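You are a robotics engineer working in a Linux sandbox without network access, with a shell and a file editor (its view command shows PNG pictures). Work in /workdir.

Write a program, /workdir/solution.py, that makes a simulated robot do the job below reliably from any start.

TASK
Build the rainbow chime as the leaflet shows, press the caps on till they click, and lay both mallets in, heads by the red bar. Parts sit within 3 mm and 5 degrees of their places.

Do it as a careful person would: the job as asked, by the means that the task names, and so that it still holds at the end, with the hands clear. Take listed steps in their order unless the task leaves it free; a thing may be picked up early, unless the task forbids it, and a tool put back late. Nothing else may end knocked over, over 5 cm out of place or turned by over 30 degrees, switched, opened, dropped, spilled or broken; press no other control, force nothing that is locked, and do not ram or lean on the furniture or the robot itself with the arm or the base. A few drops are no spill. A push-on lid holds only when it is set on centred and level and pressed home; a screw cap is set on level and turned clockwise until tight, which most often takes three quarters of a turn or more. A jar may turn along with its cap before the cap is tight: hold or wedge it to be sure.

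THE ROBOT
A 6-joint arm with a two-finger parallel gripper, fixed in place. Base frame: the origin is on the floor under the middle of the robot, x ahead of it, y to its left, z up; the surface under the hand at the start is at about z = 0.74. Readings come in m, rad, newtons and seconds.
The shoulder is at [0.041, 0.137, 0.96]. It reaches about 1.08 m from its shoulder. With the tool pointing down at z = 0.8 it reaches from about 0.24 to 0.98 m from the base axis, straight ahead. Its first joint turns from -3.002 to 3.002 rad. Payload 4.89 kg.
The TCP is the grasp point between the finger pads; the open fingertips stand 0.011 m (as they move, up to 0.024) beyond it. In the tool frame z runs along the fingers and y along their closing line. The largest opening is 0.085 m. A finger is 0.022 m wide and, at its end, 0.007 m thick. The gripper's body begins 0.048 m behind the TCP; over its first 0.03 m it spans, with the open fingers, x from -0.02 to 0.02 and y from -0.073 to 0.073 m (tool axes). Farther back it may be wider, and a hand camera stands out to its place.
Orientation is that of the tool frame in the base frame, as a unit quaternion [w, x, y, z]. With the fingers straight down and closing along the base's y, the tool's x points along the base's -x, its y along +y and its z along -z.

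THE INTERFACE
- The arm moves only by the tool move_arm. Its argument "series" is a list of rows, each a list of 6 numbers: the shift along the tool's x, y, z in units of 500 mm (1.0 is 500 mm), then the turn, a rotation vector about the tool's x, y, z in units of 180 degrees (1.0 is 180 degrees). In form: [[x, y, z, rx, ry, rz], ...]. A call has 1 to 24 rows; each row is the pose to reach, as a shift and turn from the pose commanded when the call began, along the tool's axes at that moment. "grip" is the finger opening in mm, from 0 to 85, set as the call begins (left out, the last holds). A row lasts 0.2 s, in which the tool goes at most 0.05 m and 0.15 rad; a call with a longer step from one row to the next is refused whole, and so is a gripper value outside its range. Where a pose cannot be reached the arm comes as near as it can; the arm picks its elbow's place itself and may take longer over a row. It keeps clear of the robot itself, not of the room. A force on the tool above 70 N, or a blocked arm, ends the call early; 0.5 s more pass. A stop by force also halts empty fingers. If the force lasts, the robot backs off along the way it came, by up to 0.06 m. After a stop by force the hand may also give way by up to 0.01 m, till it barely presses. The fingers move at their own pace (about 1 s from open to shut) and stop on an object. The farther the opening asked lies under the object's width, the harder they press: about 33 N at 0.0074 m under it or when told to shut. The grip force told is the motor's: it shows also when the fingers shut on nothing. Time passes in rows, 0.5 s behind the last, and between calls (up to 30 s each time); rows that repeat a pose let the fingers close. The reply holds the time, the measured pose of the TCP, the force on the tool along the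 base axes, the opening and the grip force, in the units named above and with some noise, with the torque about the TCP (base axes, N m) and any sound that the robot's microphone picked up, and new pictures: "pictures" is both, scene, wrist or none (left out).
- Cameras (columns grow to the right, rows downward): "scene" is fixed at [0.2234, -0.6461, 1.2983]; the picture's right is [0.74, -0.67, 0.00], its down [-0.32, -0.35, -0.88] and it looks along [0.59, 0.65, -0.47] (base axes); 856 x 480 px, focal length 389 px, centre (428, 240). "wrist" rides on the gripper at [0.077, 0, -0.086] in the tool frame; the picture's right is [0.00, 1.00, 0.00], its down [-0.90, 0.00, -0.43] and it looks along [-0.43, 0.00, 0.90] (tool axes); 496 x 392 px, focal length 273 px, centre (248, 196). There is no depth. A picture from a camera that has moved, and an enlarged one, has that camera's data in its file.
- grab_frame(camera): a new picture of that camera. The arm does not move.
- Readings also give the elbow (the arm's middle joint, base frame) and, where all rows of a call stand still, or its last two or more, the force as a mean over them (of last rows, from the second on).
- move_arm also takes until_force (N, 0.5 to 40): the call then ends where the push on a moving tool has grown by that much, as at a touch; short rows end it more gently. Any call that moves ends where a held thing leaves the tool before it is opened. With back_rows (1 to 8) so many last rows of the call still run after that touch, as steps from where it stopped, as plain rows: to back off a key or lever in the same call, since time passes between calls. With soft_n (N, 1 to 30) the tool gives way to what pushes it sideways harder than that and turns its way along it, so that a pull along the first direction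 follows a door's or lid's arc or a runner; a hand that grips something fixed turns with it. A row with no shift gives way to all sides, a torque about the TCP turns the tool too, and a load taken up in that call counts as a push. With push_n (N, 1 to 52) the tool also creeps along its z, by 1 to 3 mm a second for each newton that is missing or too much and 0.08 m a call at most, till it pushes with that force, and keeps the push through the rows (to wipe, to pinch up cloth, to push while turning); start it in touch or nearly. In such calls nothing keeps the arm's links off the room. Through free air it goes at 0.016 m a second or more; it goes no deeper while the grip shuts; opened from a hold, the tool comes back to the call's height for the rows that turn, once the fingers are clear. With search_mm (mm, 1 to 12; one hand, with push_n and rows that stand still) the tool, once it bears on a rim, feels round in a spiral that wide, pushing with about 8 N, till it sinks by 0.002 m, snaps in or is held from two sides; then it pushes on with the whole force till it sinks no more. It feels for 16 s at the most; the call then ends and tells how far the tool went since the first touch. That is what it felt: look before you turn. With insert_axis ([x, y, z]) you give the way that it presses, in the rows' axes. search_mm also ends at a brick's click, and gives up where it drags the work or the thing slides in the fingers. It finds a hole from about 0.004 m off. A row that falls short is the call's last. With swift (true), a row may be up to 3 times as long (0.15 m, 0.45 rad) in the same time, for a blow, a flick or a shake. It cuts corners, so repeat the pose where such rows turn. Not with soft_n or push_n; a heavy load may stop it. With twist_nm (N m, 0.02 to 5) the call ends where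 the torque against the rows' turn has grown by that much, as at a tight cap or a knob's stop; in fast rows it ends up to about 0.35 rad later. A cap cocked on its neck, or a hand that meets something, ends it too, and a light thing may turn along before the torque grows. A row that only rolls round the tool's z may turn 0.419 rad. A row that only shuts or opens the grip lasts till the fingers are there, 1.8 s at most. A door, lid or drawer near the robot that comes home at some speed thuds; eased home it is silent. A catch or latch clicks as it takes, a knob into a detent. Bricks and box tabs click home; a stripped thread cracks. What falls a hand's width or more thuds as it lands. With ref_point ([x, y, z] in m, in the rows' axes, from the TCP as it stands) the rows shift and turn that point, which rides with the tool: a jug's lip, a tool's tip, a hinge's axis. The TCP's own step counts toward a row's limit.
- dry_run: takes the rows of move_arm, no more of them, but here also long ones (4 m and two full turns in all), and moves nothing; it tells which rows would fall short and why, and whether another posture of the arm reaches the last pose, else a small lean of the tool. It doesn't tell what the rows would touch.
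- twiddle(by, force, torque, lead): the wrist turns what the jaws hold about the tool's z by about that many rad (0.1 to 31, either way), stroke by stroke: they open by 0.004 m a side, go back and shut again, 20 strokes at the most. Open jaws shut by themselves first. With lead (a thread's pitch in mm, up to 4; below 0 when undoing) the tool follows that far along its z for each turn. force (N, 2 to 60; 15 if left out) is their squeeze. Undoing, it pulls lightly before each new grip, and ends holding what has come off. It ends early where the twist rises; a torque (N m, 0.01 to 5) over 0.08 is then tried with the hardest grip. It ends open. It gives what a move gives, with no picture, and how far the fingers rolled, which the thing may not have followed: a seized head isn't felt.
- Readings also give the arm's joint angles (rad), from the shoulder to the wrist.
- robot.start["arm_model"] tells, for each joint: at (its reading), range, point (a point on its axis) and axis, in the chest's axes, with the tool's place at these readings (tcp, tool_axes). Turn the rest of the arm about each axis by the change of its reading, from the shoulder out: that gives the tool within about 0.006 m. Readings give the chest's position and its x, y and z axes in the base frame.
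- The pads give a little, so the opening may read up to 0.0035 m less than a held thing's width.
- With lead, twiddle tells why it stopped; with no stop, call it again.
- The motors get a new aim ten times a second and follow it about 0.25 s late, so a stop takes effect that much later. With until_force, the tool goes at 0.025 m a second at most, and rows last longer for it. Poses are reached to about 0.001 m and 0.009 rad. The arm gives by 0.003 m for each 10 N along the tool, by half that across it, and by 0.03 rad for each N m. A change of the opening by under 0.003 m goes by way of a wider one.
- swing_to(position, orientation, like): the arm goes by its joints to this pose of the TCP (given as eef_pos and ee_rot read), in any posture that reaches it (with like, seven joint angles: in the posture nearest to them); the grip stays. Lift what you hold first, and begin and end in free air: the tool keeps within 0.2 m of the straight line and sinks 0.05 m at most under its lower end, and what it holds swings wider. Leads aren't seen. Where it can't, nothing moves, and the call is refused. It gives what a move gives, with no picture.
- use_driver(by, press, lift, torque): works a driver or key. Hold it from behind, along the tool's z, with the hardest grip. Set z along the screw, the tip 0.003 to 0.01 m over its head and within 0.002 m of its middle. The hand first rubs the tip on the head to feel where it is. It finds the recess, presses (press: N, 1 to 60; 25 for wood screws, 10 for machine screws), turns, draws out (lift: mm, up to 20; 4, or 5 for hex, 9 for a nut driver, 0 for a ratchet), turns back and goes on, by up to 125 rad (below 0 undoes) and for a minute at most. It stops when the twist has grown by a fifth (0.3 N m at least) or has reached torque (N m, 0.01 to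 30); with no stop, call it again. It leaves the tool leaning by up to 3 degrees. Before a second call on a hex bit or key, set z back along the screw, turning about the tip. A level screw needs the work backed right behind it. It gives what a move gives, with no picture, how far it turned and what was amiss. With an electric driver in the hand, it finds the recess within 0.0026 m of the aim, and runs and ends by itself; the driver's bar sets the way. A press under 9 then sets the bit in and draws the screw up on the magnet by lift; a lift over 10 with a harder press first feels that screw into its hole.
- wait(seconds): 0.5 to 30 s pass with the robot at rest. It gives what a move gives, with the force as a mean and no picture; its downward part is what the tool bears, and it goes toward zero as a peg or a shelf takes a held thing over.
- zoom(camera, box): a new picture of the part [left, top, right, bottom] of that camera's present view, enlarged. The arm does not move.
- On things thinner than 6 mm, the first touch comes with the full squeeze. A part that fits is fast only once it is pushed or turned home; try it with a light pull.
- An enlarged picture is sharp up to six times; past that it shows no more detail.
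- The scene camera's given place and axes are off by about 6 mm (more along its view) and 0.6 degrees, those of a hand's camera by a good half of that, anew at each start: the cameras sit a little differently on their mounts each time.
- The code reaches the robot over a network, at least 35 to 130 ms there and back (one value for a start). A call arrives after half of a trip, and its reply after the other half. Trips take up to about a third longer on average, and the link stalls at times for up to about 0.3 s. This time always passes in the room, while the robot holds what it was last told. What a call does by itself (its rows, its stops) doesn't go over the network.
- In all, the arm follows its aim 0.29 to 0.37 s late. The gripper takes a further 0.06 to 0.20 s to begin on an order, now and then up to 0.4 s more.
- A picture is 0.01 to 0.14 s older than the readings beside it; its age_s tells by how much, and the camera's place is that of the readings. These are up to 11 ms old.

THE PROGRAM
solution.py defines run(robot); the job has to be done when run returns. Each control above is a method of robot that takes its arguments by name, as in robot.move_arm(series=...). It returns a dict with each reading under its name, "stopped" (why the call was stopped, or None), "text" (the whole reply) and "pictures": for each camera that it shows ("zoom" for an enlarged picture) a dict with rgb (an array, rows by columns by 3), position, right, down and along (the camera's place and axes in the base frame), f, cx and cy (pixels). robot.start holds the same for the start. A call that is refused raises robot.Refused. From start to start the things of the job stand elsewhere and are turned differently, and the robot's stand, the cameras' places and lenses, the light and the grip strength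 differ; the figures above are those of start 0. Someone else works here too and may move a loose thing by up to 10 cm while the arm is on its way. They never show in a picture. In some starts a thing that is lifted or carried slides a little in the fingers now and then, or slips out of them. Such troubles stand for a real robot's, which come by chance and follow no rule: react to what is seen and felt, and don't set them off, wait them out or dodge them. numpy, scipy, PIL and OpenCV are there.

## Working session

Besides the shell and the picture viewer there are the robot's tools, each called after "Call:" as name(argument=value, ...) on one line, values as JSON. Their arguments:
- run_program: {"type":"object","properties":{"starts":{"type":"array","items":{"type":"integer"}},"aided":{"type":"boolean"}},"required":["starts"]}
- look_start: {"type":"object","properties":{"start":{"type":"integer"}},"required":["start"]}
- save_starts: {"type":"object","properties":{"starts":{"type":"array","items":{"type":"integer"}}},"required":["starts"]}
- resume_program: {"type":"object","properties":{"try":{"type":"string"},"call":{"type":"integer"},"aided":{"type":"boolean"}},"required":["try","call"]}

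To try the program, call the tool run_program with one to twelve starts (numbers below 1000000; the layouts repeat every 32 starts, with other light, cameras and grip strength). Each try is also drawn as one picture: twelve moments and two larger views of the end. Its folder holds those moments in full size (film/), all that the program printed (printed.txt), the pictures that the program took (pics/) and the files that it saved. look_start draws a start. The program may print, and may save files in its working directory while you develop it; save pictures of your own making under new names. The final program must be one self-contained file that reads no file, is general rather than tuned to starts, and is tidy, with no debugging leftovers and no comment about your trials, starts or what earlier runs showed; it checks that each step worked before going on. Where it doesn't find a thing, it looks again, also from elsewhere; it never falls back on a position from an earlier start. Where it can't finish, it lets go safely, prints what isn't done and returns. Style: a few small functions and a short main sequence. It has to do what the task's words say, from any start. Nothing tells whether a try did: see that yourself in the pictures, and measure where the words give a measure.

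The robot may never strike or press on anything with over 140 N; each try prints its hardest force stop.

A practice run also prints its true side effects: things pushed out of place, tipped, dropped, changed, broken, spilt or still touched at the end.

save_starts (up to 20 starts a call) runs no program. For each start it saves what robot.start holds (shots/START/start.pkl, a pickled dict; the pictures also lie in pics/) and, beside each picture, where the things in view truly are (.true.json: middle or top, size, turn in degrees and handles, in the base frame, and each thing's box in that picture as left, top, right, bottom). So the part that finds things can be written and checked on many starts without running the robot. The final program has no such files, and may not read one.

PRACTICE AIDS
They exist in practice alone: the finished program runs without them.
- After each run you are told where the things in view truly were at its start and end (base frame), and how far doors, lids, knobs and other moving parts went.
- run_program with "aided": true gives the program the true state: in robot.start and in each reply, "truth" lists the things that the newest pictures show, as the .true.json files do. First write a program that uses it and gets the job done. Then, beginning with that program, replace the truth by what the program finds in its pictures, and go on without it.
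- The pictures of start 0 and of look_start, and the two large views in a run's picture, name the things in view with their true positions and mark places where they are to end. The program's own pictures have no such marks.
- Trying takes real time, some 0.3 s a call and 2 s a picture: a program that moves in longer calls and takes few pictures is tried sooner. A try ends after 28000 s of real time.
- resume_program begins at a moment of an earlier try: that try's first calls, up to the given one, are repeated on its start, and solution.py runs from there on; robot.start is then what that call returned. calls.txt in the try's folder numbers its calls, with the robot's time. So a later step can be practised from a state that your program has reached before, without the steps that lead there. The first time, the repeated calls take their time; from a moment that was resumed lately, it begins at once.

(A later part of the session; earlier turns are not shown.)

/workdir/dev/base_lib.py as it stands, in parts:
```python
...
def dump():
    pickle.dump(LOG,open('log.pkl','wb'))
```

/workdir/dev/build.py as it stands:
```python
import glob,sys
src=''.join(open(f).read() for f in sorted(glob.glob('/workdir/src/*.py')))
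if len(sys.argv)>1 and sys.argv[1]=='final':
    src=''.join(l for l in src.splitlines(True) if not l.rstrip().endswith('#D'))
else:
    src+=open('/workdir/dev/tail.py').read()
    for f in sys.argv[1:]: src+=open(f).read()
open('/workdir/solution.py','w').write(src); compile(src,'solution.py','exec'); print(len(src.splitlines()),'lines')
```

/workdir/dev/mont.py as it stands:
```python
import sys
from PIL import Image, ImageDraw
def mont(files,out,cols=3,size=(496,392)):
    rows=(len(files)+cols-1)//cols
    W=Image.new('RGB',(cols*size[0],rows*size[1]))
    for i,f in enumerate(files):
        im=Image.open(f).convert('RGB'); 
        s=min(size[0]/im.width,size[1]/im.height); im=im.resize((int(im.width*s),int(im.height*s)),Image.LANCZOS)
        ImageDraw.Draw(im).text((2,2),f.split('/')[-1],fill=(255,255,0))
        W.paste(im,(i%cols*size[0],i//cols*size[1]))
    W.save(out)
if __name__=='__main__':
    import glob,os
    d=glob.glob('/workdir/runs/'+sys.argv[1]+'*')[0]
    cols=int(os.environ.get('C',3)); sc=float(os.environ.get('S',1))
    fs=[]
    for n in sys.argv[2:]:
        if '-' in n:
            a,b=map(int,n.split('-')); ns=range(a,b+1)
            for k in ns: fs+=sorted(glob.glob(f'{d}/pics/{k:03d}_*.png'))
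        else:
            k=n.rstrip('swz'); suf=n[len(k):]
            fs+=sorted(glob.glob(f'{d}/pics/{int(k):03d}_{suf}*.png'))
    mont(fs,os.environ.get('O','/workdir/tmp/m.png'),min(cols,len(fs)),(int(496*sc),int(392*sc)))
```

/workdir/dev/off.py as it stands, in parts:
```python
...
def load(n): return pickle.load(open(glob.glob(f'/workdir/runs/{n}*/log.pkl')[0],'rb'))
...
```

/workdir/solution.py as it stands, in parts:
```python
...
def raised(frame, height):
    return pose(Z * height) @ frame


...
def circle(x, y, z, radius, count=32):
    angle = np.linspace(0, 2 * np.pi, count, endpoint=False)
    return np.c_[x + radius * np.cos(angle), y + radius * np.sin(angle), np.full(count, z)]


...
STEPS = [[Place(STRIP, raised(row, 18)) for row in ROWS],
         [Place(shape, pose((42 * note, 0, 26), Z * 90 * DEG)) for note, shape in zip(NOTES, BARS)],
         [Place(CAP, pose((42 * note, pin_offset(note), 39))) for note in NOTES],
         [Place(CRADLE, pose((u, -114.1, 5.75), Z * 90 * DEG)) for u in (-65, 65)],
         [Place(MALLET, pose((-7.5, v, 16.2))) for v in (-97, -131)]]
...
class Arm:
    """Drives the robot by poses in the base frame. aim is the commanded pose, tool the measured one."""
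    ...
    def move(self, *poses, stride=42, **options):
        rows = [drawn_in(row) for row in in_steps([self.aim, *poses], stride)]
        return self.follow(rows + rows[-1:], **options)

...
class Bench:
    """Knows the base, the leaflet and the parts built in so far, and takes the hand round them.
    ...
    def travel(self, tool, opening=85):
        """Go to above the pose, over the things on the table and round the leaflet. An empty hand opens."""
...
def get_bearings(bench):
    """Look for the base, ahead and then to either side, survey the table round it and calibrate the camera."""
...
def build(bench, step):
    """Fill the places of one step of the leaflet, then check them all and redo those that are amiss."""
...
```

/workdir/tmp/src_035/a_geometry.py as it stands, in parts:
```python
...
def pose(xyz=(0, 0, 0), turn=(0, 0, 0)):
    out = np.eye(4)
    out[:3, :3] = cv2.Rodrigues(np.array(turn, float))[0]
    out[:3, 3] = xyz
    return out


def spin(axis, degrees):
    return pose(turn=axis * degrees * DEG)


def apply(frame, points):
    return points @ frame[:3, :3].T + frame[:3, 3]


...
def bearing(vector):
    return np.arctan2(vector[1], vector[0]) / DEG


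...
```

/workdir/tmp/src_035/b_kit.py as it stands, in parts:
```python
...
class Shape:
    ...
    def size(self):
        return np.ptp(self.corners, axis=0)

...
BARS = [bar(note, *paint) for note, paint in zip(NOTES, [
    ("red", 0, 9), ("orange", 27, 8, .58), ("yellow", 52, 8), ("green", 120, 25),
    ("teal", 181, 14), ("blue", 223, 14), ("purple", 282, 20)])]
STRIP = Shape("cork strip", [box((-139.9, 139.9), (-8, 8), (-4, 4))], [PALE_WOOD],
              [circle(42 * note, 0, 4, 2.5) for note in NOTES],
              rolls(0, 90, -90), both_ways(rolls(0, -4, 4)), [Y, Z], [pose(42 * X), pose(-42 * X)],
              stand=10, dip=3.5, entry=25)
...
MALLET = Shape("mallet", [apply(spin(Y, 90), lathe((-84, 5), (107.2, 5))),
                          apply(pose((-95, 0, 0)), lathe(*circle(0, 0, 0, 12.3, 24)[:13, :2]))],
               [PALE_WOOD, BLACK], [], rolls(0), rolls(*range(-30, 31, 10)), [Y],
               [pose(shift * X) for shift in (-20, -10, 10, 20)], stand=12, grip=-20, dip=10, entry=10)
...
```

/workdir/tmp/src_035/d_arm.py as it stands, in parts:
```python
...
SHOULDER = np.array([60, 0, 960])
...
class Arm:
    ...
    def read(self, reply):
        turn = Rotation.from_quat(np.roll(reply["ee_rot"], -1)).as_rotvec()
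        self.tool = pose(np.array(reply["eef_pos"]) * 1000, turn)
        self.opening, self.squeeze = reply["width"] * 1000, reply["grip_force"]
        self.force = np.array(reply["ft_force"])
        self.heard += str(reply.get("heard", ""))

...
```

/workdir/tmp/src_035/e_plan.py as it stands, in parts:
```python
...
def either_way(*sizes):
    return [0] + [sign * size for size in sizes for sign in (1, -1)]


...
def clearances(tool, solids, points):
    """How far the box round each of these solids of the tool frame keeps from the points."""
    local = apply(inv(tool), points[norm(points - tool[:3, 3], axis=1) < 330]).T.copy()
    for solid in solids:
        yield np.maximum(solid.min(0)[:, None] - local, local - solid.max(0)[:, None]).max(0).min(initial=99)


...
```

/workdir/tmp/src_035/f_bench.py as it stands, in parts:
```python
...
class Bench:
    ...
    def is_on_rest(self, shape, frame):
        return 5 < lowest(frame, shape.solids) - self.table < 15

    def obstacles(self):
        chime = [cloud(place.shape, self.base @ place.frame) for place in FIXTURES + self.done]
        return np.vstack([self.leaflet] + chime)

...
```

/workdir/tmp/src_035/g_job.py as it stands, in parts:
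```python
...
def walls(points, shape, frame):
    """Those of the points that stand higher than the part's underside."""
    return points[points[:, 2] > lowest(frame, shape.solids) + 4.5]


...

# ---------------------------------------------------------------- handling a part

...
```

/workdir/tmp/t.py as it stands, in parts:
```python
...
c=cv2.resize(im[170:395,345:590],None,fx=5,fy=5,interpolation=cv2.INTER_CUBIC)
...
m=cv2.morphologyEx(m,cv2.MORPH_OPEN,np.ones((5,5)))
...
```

```bash
cd /workdir; python - <<'E'
import json,glob
seen=set()
for f in sorted(glob.glob('shots/*/pics/*.true.json')):
    t=json.load(open(f)); t=t if isinstance(t,list) else t.get('things',t)
    for x in t:
        if 'rest' in x['name'] and x['name'] not in seen: seen.add(x['name']); print(f,x)
E
cd dev; cat off.py; C=3 S=1 python mont.py 036_start24 352 353 356
```

```text
shots/10/pics/000_scene.true.json {'name': 'mallet rest', 'centre': [0.562, 0.083, 0.754], 'size': [0.134, 0.064, 0.028], 'yaw': -98.0, 'tilt': 0, 'foot_top_z': [0.74, 0.767], 'box': [289, 207, 337, 241]}
shots/10/pics/000_scene.true.json {'name': 'bar rest', 'centre': [0.731, 0.274, 0.745], 'size': [0.34, 0.06, 0.01], 'yaw': -8.0, 'tilt': 0, 'foot_top_z': [0.74, 0.75], 'box': [253, 157, 331, 212]}
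import pickle,numpy as np,cv2,sys,glob
from scipy.spatial.transform import Rotation as Ro
from scipy.optimize import least_squares
np.set_printoptions(precision=4,suppress=True,linewidth=200)
X0=np.array([2.543e-3,0.62e-3,1.61e-3,0.43e-3,2.46e-3,4.75e-3])
def load(n): return pickle.load(open(glob.glob(f'/workdir/runs/{n}*/log.pkl')[0],'rb'))
def cam(w,x=X0):
    Rc=np.array([w['right'],w['down'],w['along']]).T; Rc=Ro.from_matrix(Rc).as_matrix()
    return Rc@Ro.from_rotvec(x[3:6]).as_matrix(), np.array(w['position'])+Rc@x[:3]
def proj(w,P,x=X0):
    R,p=cam(w,x); d=(P-p)@R
    return d[...,:2]/d[...,2:]*w['f']+[w['cx']-.5,w['cy']-.5]
def ray(w,uv,x=X0):
    R,p=cam(w,x); return p,R@np.array([(uv[0]+.5-w['cx'])/w['f'],(uv[1]+.5-w['cy'])/w['f'],1])
def back(w,uv,z,x=X0):
    p,d=ray(w,uv,x); return p+d*(z-p[2])/d[2]
def tri(obs,x=X0):
    A=np.zeros((3,3));b=np.zeros(3)
    for w,uv in obs:
        p,d=ray(w,uv,x); d/=np.linalg.norm(d); M=np.eye(3)-np.outer(d,d); A+=M;b+=M@p
    return np.linalg.solve(A,b)
def rect(w,o,ex,ey,rx,ry,res,x=X0,grid=None):
    a=np.arange(rx[0],rx[1],res); b=np.arange(ry[1],ry[0],-res)
    P=o+a[None,:,None]*ex+b[:,None,None]*ey
    uv=proj(w,P,x).astype(np.float32)
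    im=cv2.remap(w['rgb'],uv[...,0],uv[...,1],cv2.INTER_CUBIC)
    if grid:
        for g in np.arange(np.ceil(rx[0]/grid)*grid,rx[1],grid):
            X=int(round((g-rx[0])/res)); im[::6,min(X,im.shape[1]-1)]=(0,255,255); cv2.putText(im,f'{g*1e3:.0f}',(X+1,10),0,.35,(255,255,255))
        for g in np.arange(np.ceil(ry[0]/grid)*grid,ry[1],grid):
            Y=int(round((ry[1]-g)/res)); im[min(Y,im.shape[0]-1),::6]=(0,255,255); cv2.putText(im,f'{g*1e3:.0f}',(1,Y-1),0,.35,(255,255,255))
    return im
def save(n,im): cv2.imwrite('/workdir/tmp/'+n+'.png',im[...,::-1])
def axes(deg):
    a=np.radians(deg); return np.array([np.cos(a),np.sin(a),0]),np.array([-np.sin(a),np.cos(a),0])
Z=np.array([0,0,1.])
def qR(q): return Ro.from_quat([q[1],q[2],q[3],q[0]]).as_matrix()
def fk(m,q):
    R=np.eye(3);t=np.zeros(3);ax=[];pt=[]
    for i in (0,1,3,4,5,6):
        a=R@np.array(m['axis'][i]);a/=np.linalg.norm(a);p=R@np.array(m['point'][i])+t
        Q=Ro.from_rotvec(a*(q[i]-m['at'][i])).as_matrix(); R=Q@R; t=Q@(t-p)+p; ax.append(a);pt.append(p)
    tcp=R@np.array(m['tcp'])+t
    J=np.array([np.r_[np.cross(a,tcp-p),a] for a,p in zip(ax,pt)]).T
    return tcp+[0,0,.96],R@np.array(m['tool_axes']).T,J
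```

View /workdir/tmp/m.png

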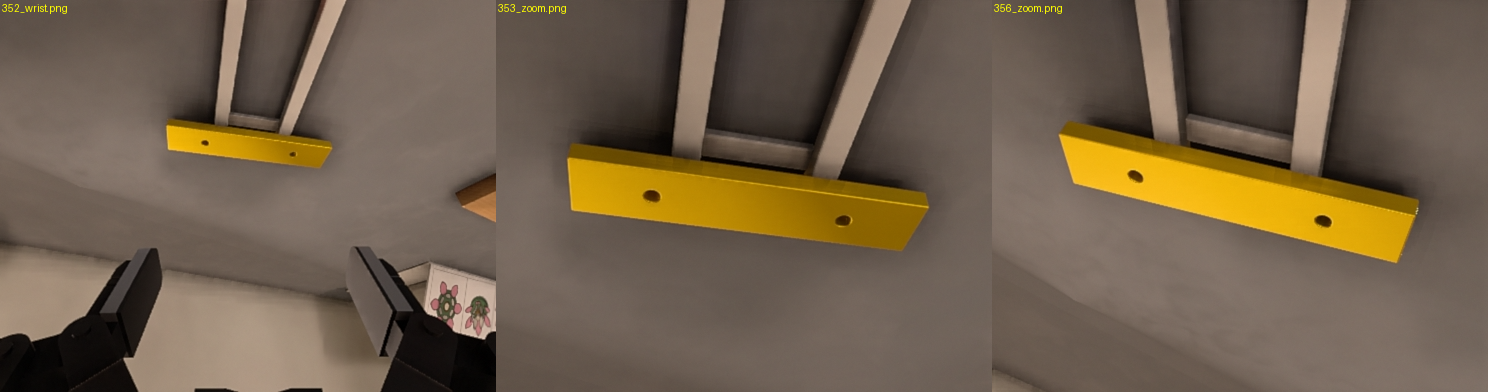

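```bash
cd /workdir; cp solution.py tmp/solution_037.py; rm -rf tmp/src_037; cp -r src tmp/src_037; sed -n 298,316p runs/036_start24/calls.txt | tr '\n' ';'; cd dev; cat > hook_yellow.py <<'E'


# ---- development only: go on from a chime that lacks its yellow bar
WAYS = []
_way_out = way_out
def way_out(bench, shape, frame, around):
    shift = _way_out(bench, shape, frame, around)
    WAYS.append(dict(shape=shape.name, frame=frame, around=around, base=bench.base, site=bench.site, leaflet=bench.leaflet, shift=shift, cast=bench.arm.cast))
    pickle.dump(WAYS, open('ways.pkl', 'wb'))
    return shift
def _run(robot):
    robot.start = {**robot.wait(seconds=1), "pictures": robot.grab_frame(camera="wrist")["pictures"]}
    bench = Bench(Arm(robot))
    bench.done = STEPS[0] + [p for p in STEPS[1] if 'yellow' not in p.shape.name]
    arm = bench.arm
    arm.move(raised(arm.aim, 80))
    get_bearings(bench)
    build(bench, STEPS[1])
    bench.travel(bench.arm.aim)
E
python build.py hook_yellow.py; C=4 S=.75 python mont.py 033_start16 1-200 >/dev/null 2>&1; ls ../runs/033_start16/pics | tail -40 | tr '\n' ' '
```

```text
298 436.7 s move_arm;299 439.4 s move_arm;300 439.5 s grab_frame;301 440.9 s move_arm;302 441.0 s zoom;303 443.0 s move_arm;304 444.1 s move_arm;305 445.3 s move_arm;306 446.4 s move_arm;307 447.6 s move_arm;308 453.3 s move_arm;309 454.5 s move_arm;310 456.0 s move_arm;311 460.1 s move_arm;312 460.2 s grab_frame;313 460.6 s zoom;314 462.2 s move_arm;315 462.3 s grab_frame;316 462.7 s zoom;1482 lines
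381_wrist.json 381_wrist.png 382_zoom.json 382_zoom.png 384_wrist.json 384_wrist.png 385_zoom.json 385_zoom.png 394_wrist.json 394_wrist.png 395_zoom.json 395_zoom.png 397_wrist.json 397_wrist.png 398_zoom.json 398_zoom.png 401_zoom.json 401_zoom.png 411_zoom.json 411_zoom.png 414_wrist.json 414_wrist.png 416_zoom.json 416_zoom.png 424_wrist.json 424_wrist.png 425_zoom.json 425_zoom.png 426_zoom.json 426_zoom.png 427_zoom.json 427_zoom.png 428_zoom.json 428_zoom.png 429_zoom.json 429_zoom.png 430_zoom.json 430_zoom.png 431_zoom.json 431_zoom.png 
```

Call:
resume_program(try="036_start24", call=310)

```text
start 24: the program ran to its end; ended at 679 s after 156 calls; force stops 0; side effects: none; picture: runs/038_start24/film.png
truly, at the start (base frame, m): chime base middle [0.88, 0.13, 0.769], turned -87.0 degrees; cork strip middle [0.812, -0.067, 0.754], turned 0.0 degrees; cork strip middle [0.812, -0.114, 0.754], turned 0.0 degrees; red chime bar middle [0.844, 0.494, 0.754], turned -72.0 degrees; orange chime bar middle [0.701, 0.447, 0.754], turned -72.0 degrees; yellow chime bar middle [0.939, 0.525, 0.754], turned -72.0 degrees; green chime bar middle [0.749, 0.463, 0.754], turned -72.0 degrees; teal chime bar middle [0.654, 0.431, 0.754], turned -72.0 degrees; blue chime bar middle [0.891, 0.51, 0.754], turned -72.0 degrees; purple chime bar middle [0.796, 0.478, 0.754], turned -72.0 degrees; mallet cradle middle [0.82, -0.33, 0.754], turned 97.0 degrees; mallet cradle middle [1.05, -0.184, 0.754], turned 94.0 degrees; chime mallet middle [0.648, 0.147, 0.764], turned -99.0 degrees; chime mallet middle [0.684, 0.141, 0.764], turned -99.0 degrees; pin cap middle [0.823, -0.164, 0.747], turned -52.0 degrees; pin cap middle [1.036, -0.274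, 0.747], turned 140.0 degrees
truly, at the end (base frame, m): chime base middle [0.88, 0.13, 0.769], turned -87.0 degrees; cork strip middle [0.954, 0.133, 0.776], turned -90.0 degrees; cork strip middle [0.886, 0.13, 0.776], turned -85.0 degrees; red chime bar middle [0.914, 0.257, 0.784], turned -177.0 degrees; orange chime bar middle [0.915, 0.216, 0.784], turned -178.0 degrees; yellow chime bar middle [0.918, 0.173, 0.784], turned 3.0 degrees; green chime bar middle [0.92, 0.132, 0.784], turned -177.0 degrees; teal chime bar middle [0.922, 0.09, 0.784], turned 3.0 degrees; blue chime bar middle [0.924, 0.047, 0.784], turned -177.0 degrees; purple chime bar middle [0.926, 0.006, 0.784], turned -177.0 degrees; mallet cradle middle [0.82, -0.33, 0.754], turned 97.0 degrees; mallet cradle middle [1.05, -0.184, 0.754], turned 94.0 degrees; chime mallet middle [0.648, 0.147, 0.764], turned -99.0 degrees; chime mallet middle [0.684, 0.141, 0.764], turned -99.0 degrees; pin cap middle [0.823, -0.164, 0.747], turned -52.0 degrees; pin cap middle [0.814, -0.201, 0.747], turned -25.0 degrees
troubles 3 calls 157
```

```bash
cd /workdir; cp tmp/solution_037.py solution.py; grep -v -E "spot|calib|seated" runs/038_start24/notes.txt | cut -c1-170; cd dev; cat t.py | head -40; cat > x1.py <<'E'
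import pickle,cv2,numpy as np
W=pickle.load(open('/workdir/runs/038_start24/ways.pkl','rb'))
ims=[]
for w in W:
    im=np.zeros((300,300,3),np.uint8); c=w['frame'][:3,3]; t=w['base'][2,3]-18
    for p in w['around']:
        cv2.circle(im,tuple(int(v) for v in (p[:2]-c[:2]+150)),1,(0,0,255) if p[2]-t>16 else (0,255,0),-1)
    cv2.arrowedLine(im,(150,150),tuple(int(v) for v in w['shift'][:2]+150),(255,255,0),1); ims.append(cv2.resize(im,(500,500)))
    print(w['shift'],w['cast'],c,t)
cv2.imwrite('/workdir/tmp/m.png',np.hstack(ims))
E
python x1.py
```

```text
 485.2 c23 p10 cast [1.13 0.99 0.88]
 488.8 c25 p11 base [924.2 136.3 757.4   0.3   0.  -86.8] [0.58, 0.84]
 488.8 c25 p11 leaflet 8 [1087.7  114.3  739.2    0.     0.   -94.3] [30.9 52.4  0.   0.   0.  -7.5]
 507.3 c41 p19 mount [-2.47 -3.8  -2.49] [ 3.59 -3.19  3.72] base [919.6 131.7 757.4   0.   -0.  -87.1] median px 0.174
 507.3 c41 p19 leaflet 5 [1079.2  107.2  739.3    0.     0.   -94.3] [32.5 48.4  0.   0.   0.  -7.2]
 541.2 c67 p33 inspect yellow bar [938.4 525.1 753.4   0.4   0.2 108.3] 0.86
 541.2 c67 p33 plan yellow bar True
 541.2 c67 p33 plan yellow bar False
 541.2 c67 p33 drag yellow bar [936.4 523.9 784.4  -0.  -30.   30. ] [ 31.37 -94.95   0.  ]
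 560.8 c72 p33 dragged [ 34.86 -92.03  -0.55] [-0.9  3.4  6.7]
 562.4 c73 p33 TROUBLE yellow bar 0.0 [972.  431.3 809.5  -0.  -29.9  30.2]
 566.9 c80 p37 inspect yellow bar [972.4 442.8 753.1   0.4   0.2  98.3] 0.89
 566.9 c80 p37 plan yellow bar True
 566.9 c80 p37 plan yellow bar False [966.2 438.3 772.2 -21.3 -22.5 106.8] [0. 1. 0.] 10.5 13.5
 576.0 c83 p38 pregrasp [ 0.54  0.3  -0.16] 0.83 [ 0.03  0.39  0.33  0.18  0.07 -0.03] 0.87
 592.2 c94 p38 gripped 26.5 36.9 [-0.65 -1.78 -1.06] [ 0.9 -0.7 11.4]
 596.0 c96 p38 TROUBLE yellow bar 36.1 [957.2 422.6 797.  -21.3 -22.7 107.1]
 602.9 c103 p42 inspect yellow bar [973.5 444.1 753.8   0.8   0.3  96.9] 0.88
 602.9 c103 p42 plan yellow bar True
 602.9 c103 p42 plan yellow bar False [967.4 439.8 772.8  20.8  22.6 -74.8] [-0. -1. -0.] 12.3 17.1
 613.0 c106 p43 pregrasp [ 0.6  -0.5  -0.31] 0.87 [ 0.14 -0.43 -0.39 -0.19 -0.12  0.11] 0.87
 624.9 c114 p43 gripped 25.9 36.5 [ 0.36 -0.71 -0.2 ] [-1.2 -0.1  1.5]
 626.6 c115 p43 TROUBLE yellow bar 25.9 [967.6 439.9 794.   21.   22.7 -74.9]
 626.6 c115 p43 park [714.6 351.9 792.8   0.   -0.   20. ] part [ 719.7  353.7  772.7   20.    24.2 -159.9] 31
 638.1 c119 p43 parked [ 0.27  0.6  -1.53] [-0.6  0.6  1.5]
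 645.7 c128 p47 inspect yellow bar [724.3 353.3 744.3  -0.3   0.3  15.1] 0.84
 645.7 c128 p47 plan yellow bar True [724.3 353.4 764.6  -0.3  -0.   15.1] [0. 1. 0.] 1.6 2.0
 650.2 c131 p48 pregrasp [-0.    0.09 -0.23] 0.71 [ 0.19  0.04 -0.13 -0.14  0.34  0.01] 0.83
 656.6 c135 p48 gripped 24.8 36.9 [ 0.39  0.36 -0.14] [-1.3 -0.4  0.9]
 658.4 c137 p49 hold [-0.37 -0.25 -0.23] [0.05 0.1  0.57] [0.89] 0.89 24.8
 662.2 c140 p50 base check [ 0.1   0.19  0.09 -0.    0.   -0.02] 0.75
 663.7 c142 p51 hold [ 0.16 -0.05  0.01] [-0.02  0.06  0.14] [0.85] 0.85 24.8
 665.9 c143 p51 entry [ 0.36 -0.2   0.03 -0.12  0.23  0.  ]
 671.3 c144 p51 sunk [ 0.35 -0.42  0.07] [1. 0. 1.] 
 676.4 c148 p52 overview [-0.31 -0.75  0.05 -0.    0.    0.02] 0.86
 678.6 c156 p59 end cpu 20
"""offline helpers on top of the real sources"""
import glob,pickle,sys,os,time,json
src=''.join(open(f).read() for f in sorted(glob.glob('/workdir/src/*.py')))
open('/workdir/tmp/prog.py','w').write(src)
sys.path.insert(0,'/workdir/tmp')
from prog import *
import prog
from types import SimpleNamespace as NS
prog.note=lambda *a: print(*a) if VERB else None
prog.show=lambda T: T[:3,3]
VERB=0
np.set_printoptions(precision=2,suppress=True,linewidth=200)
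M0=pose((2.543,.62,1.61),(.43e-3,2.46e-3,4.75e-3))
def load(n): return pickle.load(open(glob.glob(f'/workdir/runs/{n}*/log.pkl')[0],'rb'))
def toolpose(r):
    q=r['ee_rot']; return pose(np.array(r['eef_pos'])*1000,Rotation.from_quat([*q[1:],q[0]]).as_rotvec())
def oldviews(L,mount):
    p=L[0]['pictures']['wrist']; mount=pose(pose(turn=camera_turn(p))[:3,:3].T@(np.array(p['position'])-L[0]['eef_pos'])*1000)@mount
    out=[]
    for r in L:
        if 'eef_pos' in r: last=r
        for k,p in r['pictures'].items():
            if k!='scene':
                v=View(p,toolpose(last),last['width']*1000,mount); v.tag=r['tag']; v.raw=p['rgb']; v.truth=r.get('truth'); v.kind=k; out.append(v)
    return out
def save(n,ims,cols=3):
    if isinstance(ims,list):
        h=max(i.shape[0] for i in ims); w=max(i.shape[1] for i in ims); cols=min(cols,len(ims))
        W=np.zeros((h*((len(ims)+cols-1)//cols),w*cols,3),np.uint8)
        for k,i in enumerate(ims): W[k//cols*h:k//cols*h+i.shape[0],k%cols*w:k%cols*w+i.shape[1]]=i
        ims=W
    cv2.imwrite('/workdir/tmp/'+n+'.png',ims[...,::-1])
def overlay(v,shape=None,T=None,screens=(),txt='',crop=False,size=(496,392),hand=False):
    im=v.raw.copy(); s=1; o=np.zeros(2)
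    if shape is not None:
        hid=v.hidden(screens); m=match(shape,T,v,hid,2)
        px=v.project(apply(T,shape.corners))
        if crop:
            lo,hi=np.clip(px.min(0)-12,0,[495,391]),np.clip(px.max(0)+12,0,[495,391]); s=min(size[0]/(hi[0]-lo[0]+1),size[1]/(hi[1]-lo[1]+1),8); o=(lo+hi)/2-np.array(size)/2/s
    if not crop or shape is None: s=size[0]/496
[ 31.36886756 -94.95194485   0.        ] [1.1297578  0.98604053 0.88337153] [938.38144133 525.05285    753.39360049] 739.3550856763012
```

View /workdir/tmp/m.png

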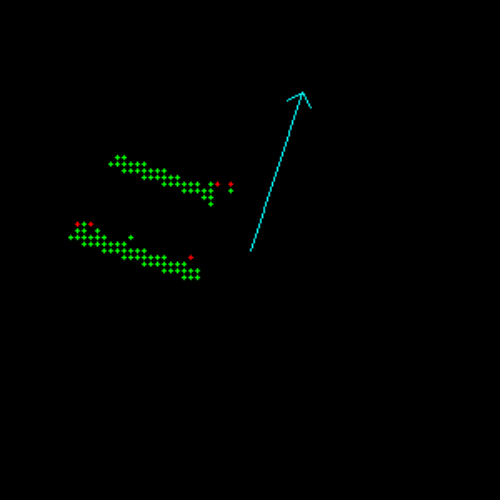

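```bash
cd /workdir; cat > dev/topv.py <<'E'
import glob,json,os,cv2,numpy as np,sys
run=glob.glob(f'/workdir/runs/{sys.argv[1]}*')[0]+'/pics/'
x0,y0=map(float,sys.argv[2].split(','))
def top(n):
    j=json.load(open(run+n+'.json')); im=cv2.imread(run+n+'.png')
    xs,ys=np.meshgrid(x0+np.arange(375)/750,y0+np.arange(300)/750)
    P=np.stack([xs,ys,np.full_like(xs,.75)],-1)-j['position']
    d=P@np.array(j['along'])
    u=j['cx']+j['f']*(P@np.array(j['right']))/d; v=j['cy']+j['f']*(P@np.array(j['down']))/d
    o=cv2.remap(im,u.astype('f4'),v.astype('f4'),cv2.INTER_LINEAR)
    for k in np.arange(0,376,37.5): k=int(k); cv2.line(o,(k,0),(k,399),(0,160,0),1); cv2.line(o,(0,k),(499,k),(0,160,0),1)
    cv2.putText(o,n,(3,15),0,.55,(0,255,255),2); return o
lo,hi=map(int,sys.argv[3].split('-'))
ns=[os.path.basename(f)[:-5] for f in sorted(glob.glob(run+'*wrist.json')) if lo<=int(os.path.basename(f)[:3])<=hi]
ims=[top(n) for n in ns]; ims=[i for i in ims if (i.max(2)>0).mean()>.3][:12]
while len(ims)%4: ims.append(ims[0]*0)
cv2.imwrite('/workdir/tmp/m.png',np.vstack([np.hstack(ims[i:i+4]) for i in range(0,len(ims),4)]))
E
python dev/topv.py 033_start16 .6,.2 378-415; grep -n "def likeness" -A22 src/c_vision.py; grep -n "def floor_grid" -A8 src/*.py;  grep -n "def sample" -A8 src/*.py
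```

```text
61:def likeness(view, colour):
62-    """From 0 to 1, how well each pixel has the colour."""
63-    factors = [np.interp(view.hsv[..., channel], ramp, (0, 1, 1, 0)) for channel, ramp in enumerate(colour)]
64-    return np.float32(np.prod(factors, axis=0))
65-
66-
67-def colour_share(shape, frame, view):
68-    """How much of the shape in this pose has the shape's colours. Each fifth of a long one must have them."""
69-    like = np.max([likeness(view, colour) for colour in shape.colours], axis=0)
70-    shown = view.cover(shape.at(frame)) > view.hidden()
71-    cuts = np.linspace(-.5, .5, 6 if shape in (STRIP, MALLET) else 2)
72-    pieces = [apply(frame, box(ends, (-.5, .5), (-.5, .5)) * shape.size) for ends in zip(cuts, cuts[1:])]
73-    shares = [like[shown & (view.cover([piece]) > 0)] for piece in pieces]
74-    return gmean([share.mean() + .01 for share in shares if len(share) > 20] or [.01])
75-
76-
77-def floor_grid(centre, radius, pitch):
78-    steps = np.arange(-radius, radius + 1, pitch)
79-    return centre + steps[None, :, None] * X + steps[:, None, None] * Y
80-
81-
82-def from_above(views, images, grid, screens=()):
83-    """The images laid on the grid's points, the nearest view counting most; nearly 0 where none shows a point."""
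src/c_vision.py:77:def floor_grid(centre, radius, pitch):
src/c_vision.py-78-    steps = np.arange(-radius, radius + 1, pitch)
src/c_vision.py-79-    return centre + steps[None, :, None] * X + steps[:, None, None] * Y
src/c_vision.py-80-
src/c_vision.py-81-
src/c_vision.py-82-def from_above(views, images, grid, screens=()):
src/c_vision.py-83-    """The images laid on the grid's points, the nearest view counting most; nearly 0 where none shows a point."""
src/c_vision.py-84-    total, weight = .08e-9, 1e-9
src/c_vision.py-85-    for view, image in zip(views, images):
src/c_vision.py:55:def sample(image, pixels, outside=0):
src/c_vision.py-56-    flat = np.float32(pixels).reshape(-1, pixels.shape[-2], 2)
src/c_vision.py-57-    values = cv2.remap(image, flat, None, cv2.INTER_LINEAR, borderValue=outside)
src/c_vision.py-58-    return values.reshape(pixels.shape[:-1] + image.shape[2:])
src/c_vision.py-59-
src/c_vision.py-60-
src/c_vision.py-61-def likeness(view, colour):
src/c_vision.py-62-    """From 0 to 1, how well each pixel has the colour."""
src/c_vision.py-63-    factors = [np.interp(view.hsv[..., channel], ramp, (0, 1, 1, 0)) for channel, ramp in enumerate(colour)]
```

View /workdir/tmp/m.png

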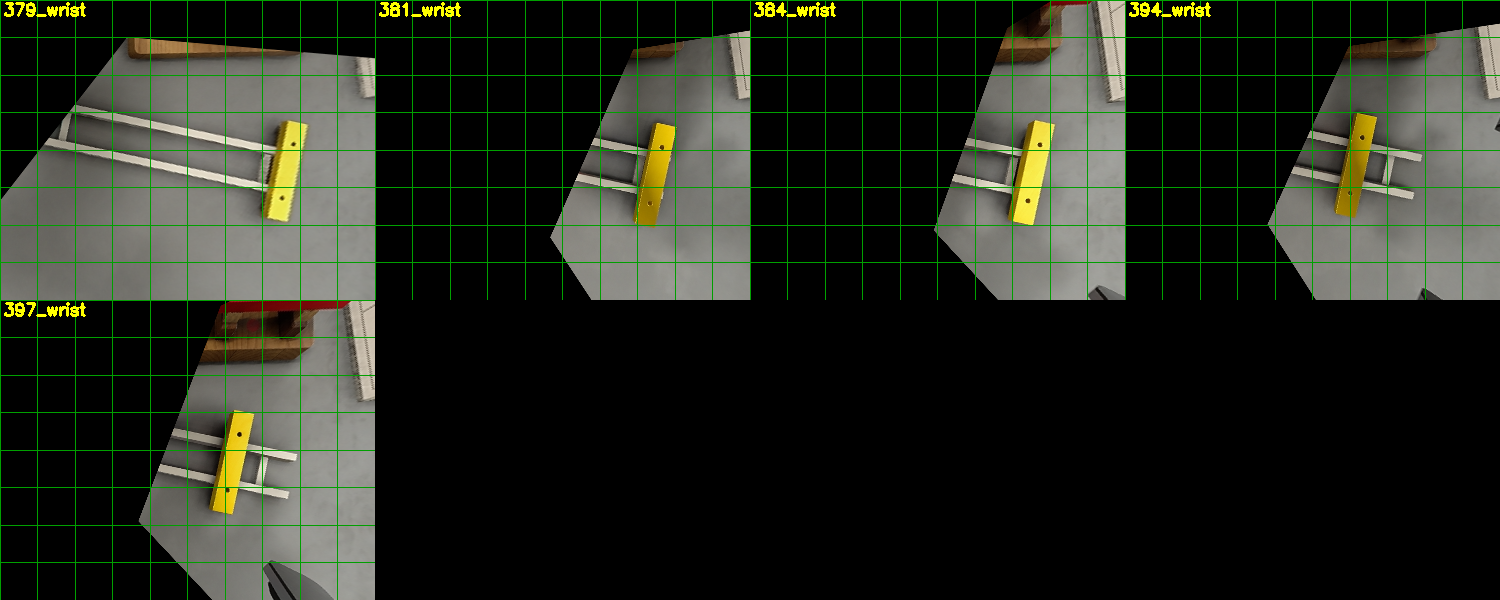

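```bash
cd /workdir; python - <<'E'
p='src/g_job.py'; s=open(p).read()
a=s.index('def way_out'); b=s.index('# ---------------------------------------------------------------- handling a part')
s=s[:a]+'''def way_out(bench, shape, frame, around):
    """The level shift that gives most room and reach to grip the part, short of other things and the table's edge.

    On a rest it follows that rest's length: a shift across it would take the rest along.
    """
    beside = walls(np.vstack([bench.obstacles(), around]), shape, frame) * (1, 1, 0) + Z * frame[2, 3]
    shifts, grips = np.vstack([circle(0, 0, 0, length, 48) for length in (20, 35, 60, 100)]), [0]
    if shape in BARS + [STRIP, MALLET] and bench.is_on_rest(shape, frame):
        along = spin(Z, bearing(frame[:, 0]) + 90 * (shape in BARS))[:3, 0]
        shifts = np.outer(either_way(40, 70, 100)[1:], along)
        grips = grips if shape in BARS else either_way(shape.size[0] / 4)
    to_edge = min(-190 - apply(inv(bench.site), frame[:3, 3])[0], -5)

    def stretch(shift):
        return max(norm(frame[:3, 3] + shift - SHOULDER) - 960, 0)

    def merit(shift):
        gaps = [min(clearances(pose(shift * share) @ frame, shape.solids, beside)) for share in np.linspace(0, 1, 9)]
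        room = max(norm(beside - apply(frame, X * grip) - shift, axis=1).min(initial=50) for grip in grips)
        is_lost = shift @ bench.site[:3, 0] < to_edge or stretch(shift) > stretch(0)
        return room + 10 * min(min(gaps) - min(gaps[0], 5), 0) - stretch(shift) / 2 - norm(shift) / 15 - 999 * is_lost

    return max(shifts, key=merit)


'''+s[b:]
open(p,'w').write(s)
E
grep -n "def bearing" -A4 src/a_geometry.py; cd dev; cat > x2.py <<'E'
from t import *
for w in pickle.load(open('/workdir/runs/038_start24/ways.pkl','rb')):
    b=Bench(None); b.base,b.site,b.leaflet=w['base'],w['site'],w['leaflet']
    print(w['shift'],way_out(b,BARS[2],w['frame'],w['around']),way_out(b,BARS[2],w['frame'],w['around'][w['around'][:,2]<755]))
import json
for f in sorted(glob.glob('/workdir/shots/*/pics/000_scene.true.json'),key=lambda f:int(f.split('/')[3])):
    t=json.load(open(f)); t=t if isinstance(t,list) else t.get('things',t)
    print(f.split('/')[3],[round(np.hypot(x['centre'][0]-.06,x['centre'][1])*1e3) for x in t if 'yellow' in x['name']],end='; ')
E
python x2.py; python - <<'E'
import cv2,glob,numpy as np
ims=[]
for d in ['021_start37','021_start44','022_start71','032_start16','035_start48']:
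    fs=sorted(glob.glob('/workdir/runs/'+d+'/film/*.png'))
    if not fs: print('none',d); continue
    a,b=cv2.imread(fs[0]),cv2.imread(fs[-1])
    o=np.dstack([cv2.cvtColor(a,6)]*2+[cv2.cvtColor(b,6)]); ims.append(o); cv2.putText(o,d,(3,20),0,.7,(0,255,255),2)
while len(ims)%2: ims.append(ims[0]*0)
cv2.imwrite('/workdir/tmp/m.png',np.vstack([np.hstack(ims[i:i+2]) for i in range(0,len(ims),2)]))
E
```

```text
61:def bearing(vector):
62-    return np.arctan2(vector[1], vector[0]) / DEG
63-
64-
65-def lowest(frame, solids):
[ 31.37 -94.95   0.  ] [-66.47 -21.96   0.  ] [-94.95 -31.37   0.  ]
0 [964]; 1 [853]; 2 [936]; 3 [902]; 4 [857]; 5 [948]; 6 [897]; 7 [900]; 8 [842]; 9 [907]; 10 [858]; 11 [979]; 12 [896]; 13 [841]; 14 [960]; 15 [941]; 16 [1005]; 17 [928]; 18 [1002]; 19 [921]; 20 [999]; 21 [952]; 
```

View /workdir/tmp/m.png

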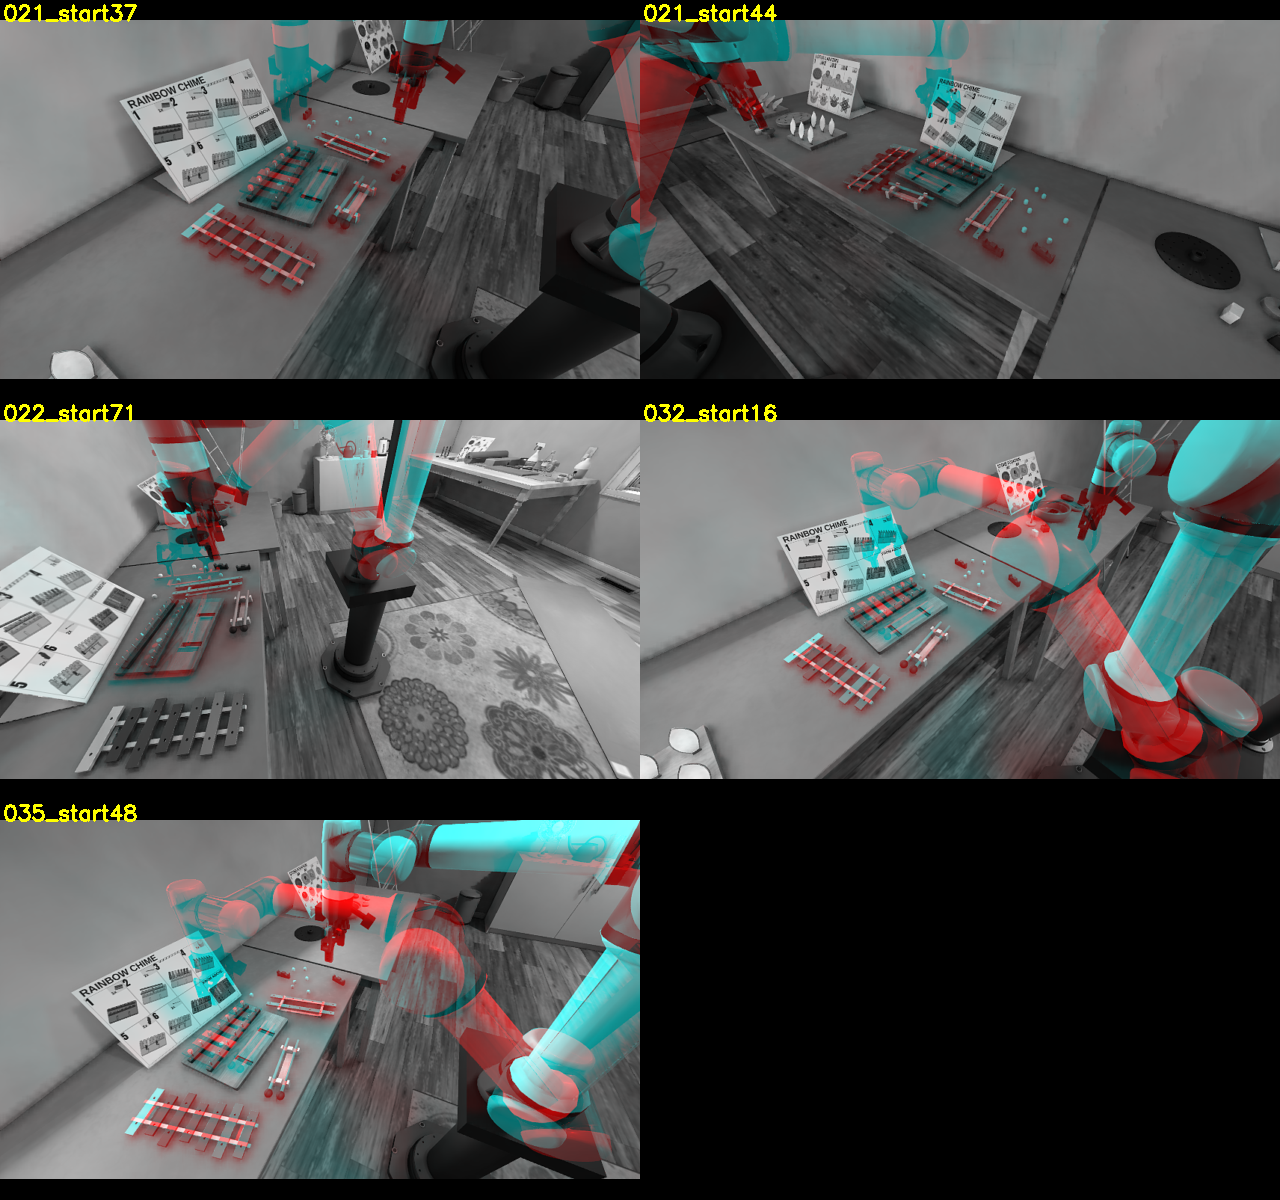

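```bash
cd /workdir/dev; python build.py hook_yellow.py
```

```text
1488 lines
```

Call:
resume_program(try="036_start24", call=310)

```text
start 24: the program ran to its end; ended at 610 s after 113 calls; force stops 0; side effects: none; picture: runs/039_start24/film.png
truly, at the start (base frame, m): chime base middle [0.88, 0.13, 0.769], turned -87.0 degrees; cork strip middle [0.812, -0.067, 0.754], turned 0.0 degrees; cork strip middle [0.812, -0.114, 0.754], turned 0.0 degrees; red chime bar middle [0.844, 0.494, 0.754], turned -72.0 degrees; orange chime bar middle [0.701, 0.447, 0.754], turned -72.0 degrees; yellow chime bar middle [0.939, 0.525, 0.754], turned -72.0 degrees; green chime bar middle [0.749, 0.463, 0.754], turned -72.0 degrees; teal chime bar middle [0.654, 0.431, 0.754], turned -72.0 degrees; blue chime bar middle [0.891, 0.51, 0.754], turned -72.0 degrees; purple chime bar middle [0.796, 0.478, 0.754], turned -72.0 degrees; mallet cradle middle [0.82, -0.33, 0.754], turned 97.0 degrees; mallet cradle middle [1.05, -0.184, 0.754], turned 94.0 degrees; chime mallet middle [0.648, 0.147, 0.764], turned -99.0 degrees; chime mallet middle [0.684, 0.141, 0.764], turned -99.0 degrees; pin cap middle [0.823, -0.164, 0.747], turned -52.0 degrees; pin cap middle [1.036, -0.274, 0.747], turned 140.0 degrees
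truly, at the end (base frame, m): chime base middle [0.88, 0.13, 0.769], turned -87.0 degrees; cork strip middle [0.954, 0.133, 0.776], turned -90.0 degrees; cork strip middle [0.886, 0.13, 0.776], turned -85.0 degrees; red chime bar middle [0.914, 0.257, 0.784], turned -177.0 degrees; orange chime bar middle [0.916, 0.216, 0.784], turned -177.0 degrees; yellow chime bar middle [0.918, 0.174, 0.784], turned 3.0 degrees; green chime bar middle [0.92, 0.131, 0.784], turned -177.0 degrees; teal chime bar middle [0.922, 0.09, 0.784], turned 3.0 degrees; blue chime bar middle [0.924, 0.047, 0.784], turned -177.0 degrees; purple chime bar middle [0.926, 0.006, 0.784], turned -177.0 degrees; mallet cradle middle [0.82, -0.33, 0.754], turned 97.0 degrees; mallet cradle middle [1.05, -0.184, 0.754], turned 94.0 degrees; chime mallet middle [0.648, 0.147, 0.764], turned -99.0 degrees; chime mallet middle [0.684, 0.141, 0.764], turned -99.0 degrees; pin cap middle [0.823, -0.164, 0.747], turned -52.0 degrees; pin cap middle [0.814, -0.201, 0.747], turned -25.0 degrees
troubles 1 calls 114
```

```bash
cd /workdir/dev; python build.py final; md5sum ../solution.py; diff ../tmp/solution_037.py ../solution.py | wc -l; awk 'length>120' ../solution.py | wc -l; cd ..; grep -v -E "spot|calib|seated" runs/039_start24/notes.txt | tail -18 | cut -c1-150; python dev/topv.py 039_start24 .6,.25 400-470
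```

```text
1388 lines
8b8fb8c5e51f7138b23f58ed2faff454  ../solution.py
27
0
 507.1 c41 p19 leaflet 8 [1079.2  107.1  739.7    0.     0.   -94.3] [32.4 48.5  0.   0.   0.  -7.1]
 541.3 c67 p33 inspect yellow bar [939.  525.3 753.3   0.2   0.  108.4] 0.88
 541.3 c67 p33 plan yellow bar True
 541.3 c67 p33 plan yellow bar False
 541.3 c67 p33 drag yellow bar [937.1 524.2 784.1  -0.  -30.   30. ] [-94.9  -31.54   0.  ]
 560.9 c72 p33 dragged [-87.29 -29.47  -0.39] [ 4.4 -0.3 12. ]
 562.5 c73 p33 TROUBLE yellow bar 0.0 [847.5 494.9 805.5  -0.  -29.8  30.4]
 567.4 c80 p37 inspect yellow bar [848.5 496.1 753.8   0.2   0.  108.4] 0.87
 567.4 c80 p37 plan yellow bar True [847.4 495.7 771.5   3.8   0.  -71.6] [-0. -1. -0.] 1.2 4.1
 574.0 c83 p38 pregrasp [0.27 0.32 0.34] 0.82 [ 0.04  0.15  0.15 -0.78 -0.12  0.06] 0.85
 586.5 c91 p38 gripped 25.3 36.7 [ 0.08  0.75 -0.07] [-0.3  0.   0.1]
 588.3 c93 p39 hold [-0.08  0.15 -0.16] [ 0.32 -0.17  0.06] [0.84, 0.84] 0.84 25.3
 592.8 c96 p40 base check [ 0.39  0.51 -0.02  0.    0.   -0.  ] 0.78
 594.3 c98 p41 hold [0.2  0.02 0.15] [ 0.05 -0.1   0.09] [0.83, 0.85] 0.85 25.3
 596.4 c99 p41 entry [-0.51 -0.44  0.19  0.04 -0.02  0.01]
 601.7 c100 p41 sunk [ 0.33  0.5  -0.02] [-0.1  0.4  0.1] 
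 608.1 c105 p42 overview [-0.53 -0.67  0.04 -0.    0.   -0.03] 0.87
 610.3 c113 p49 end cpu 13
```

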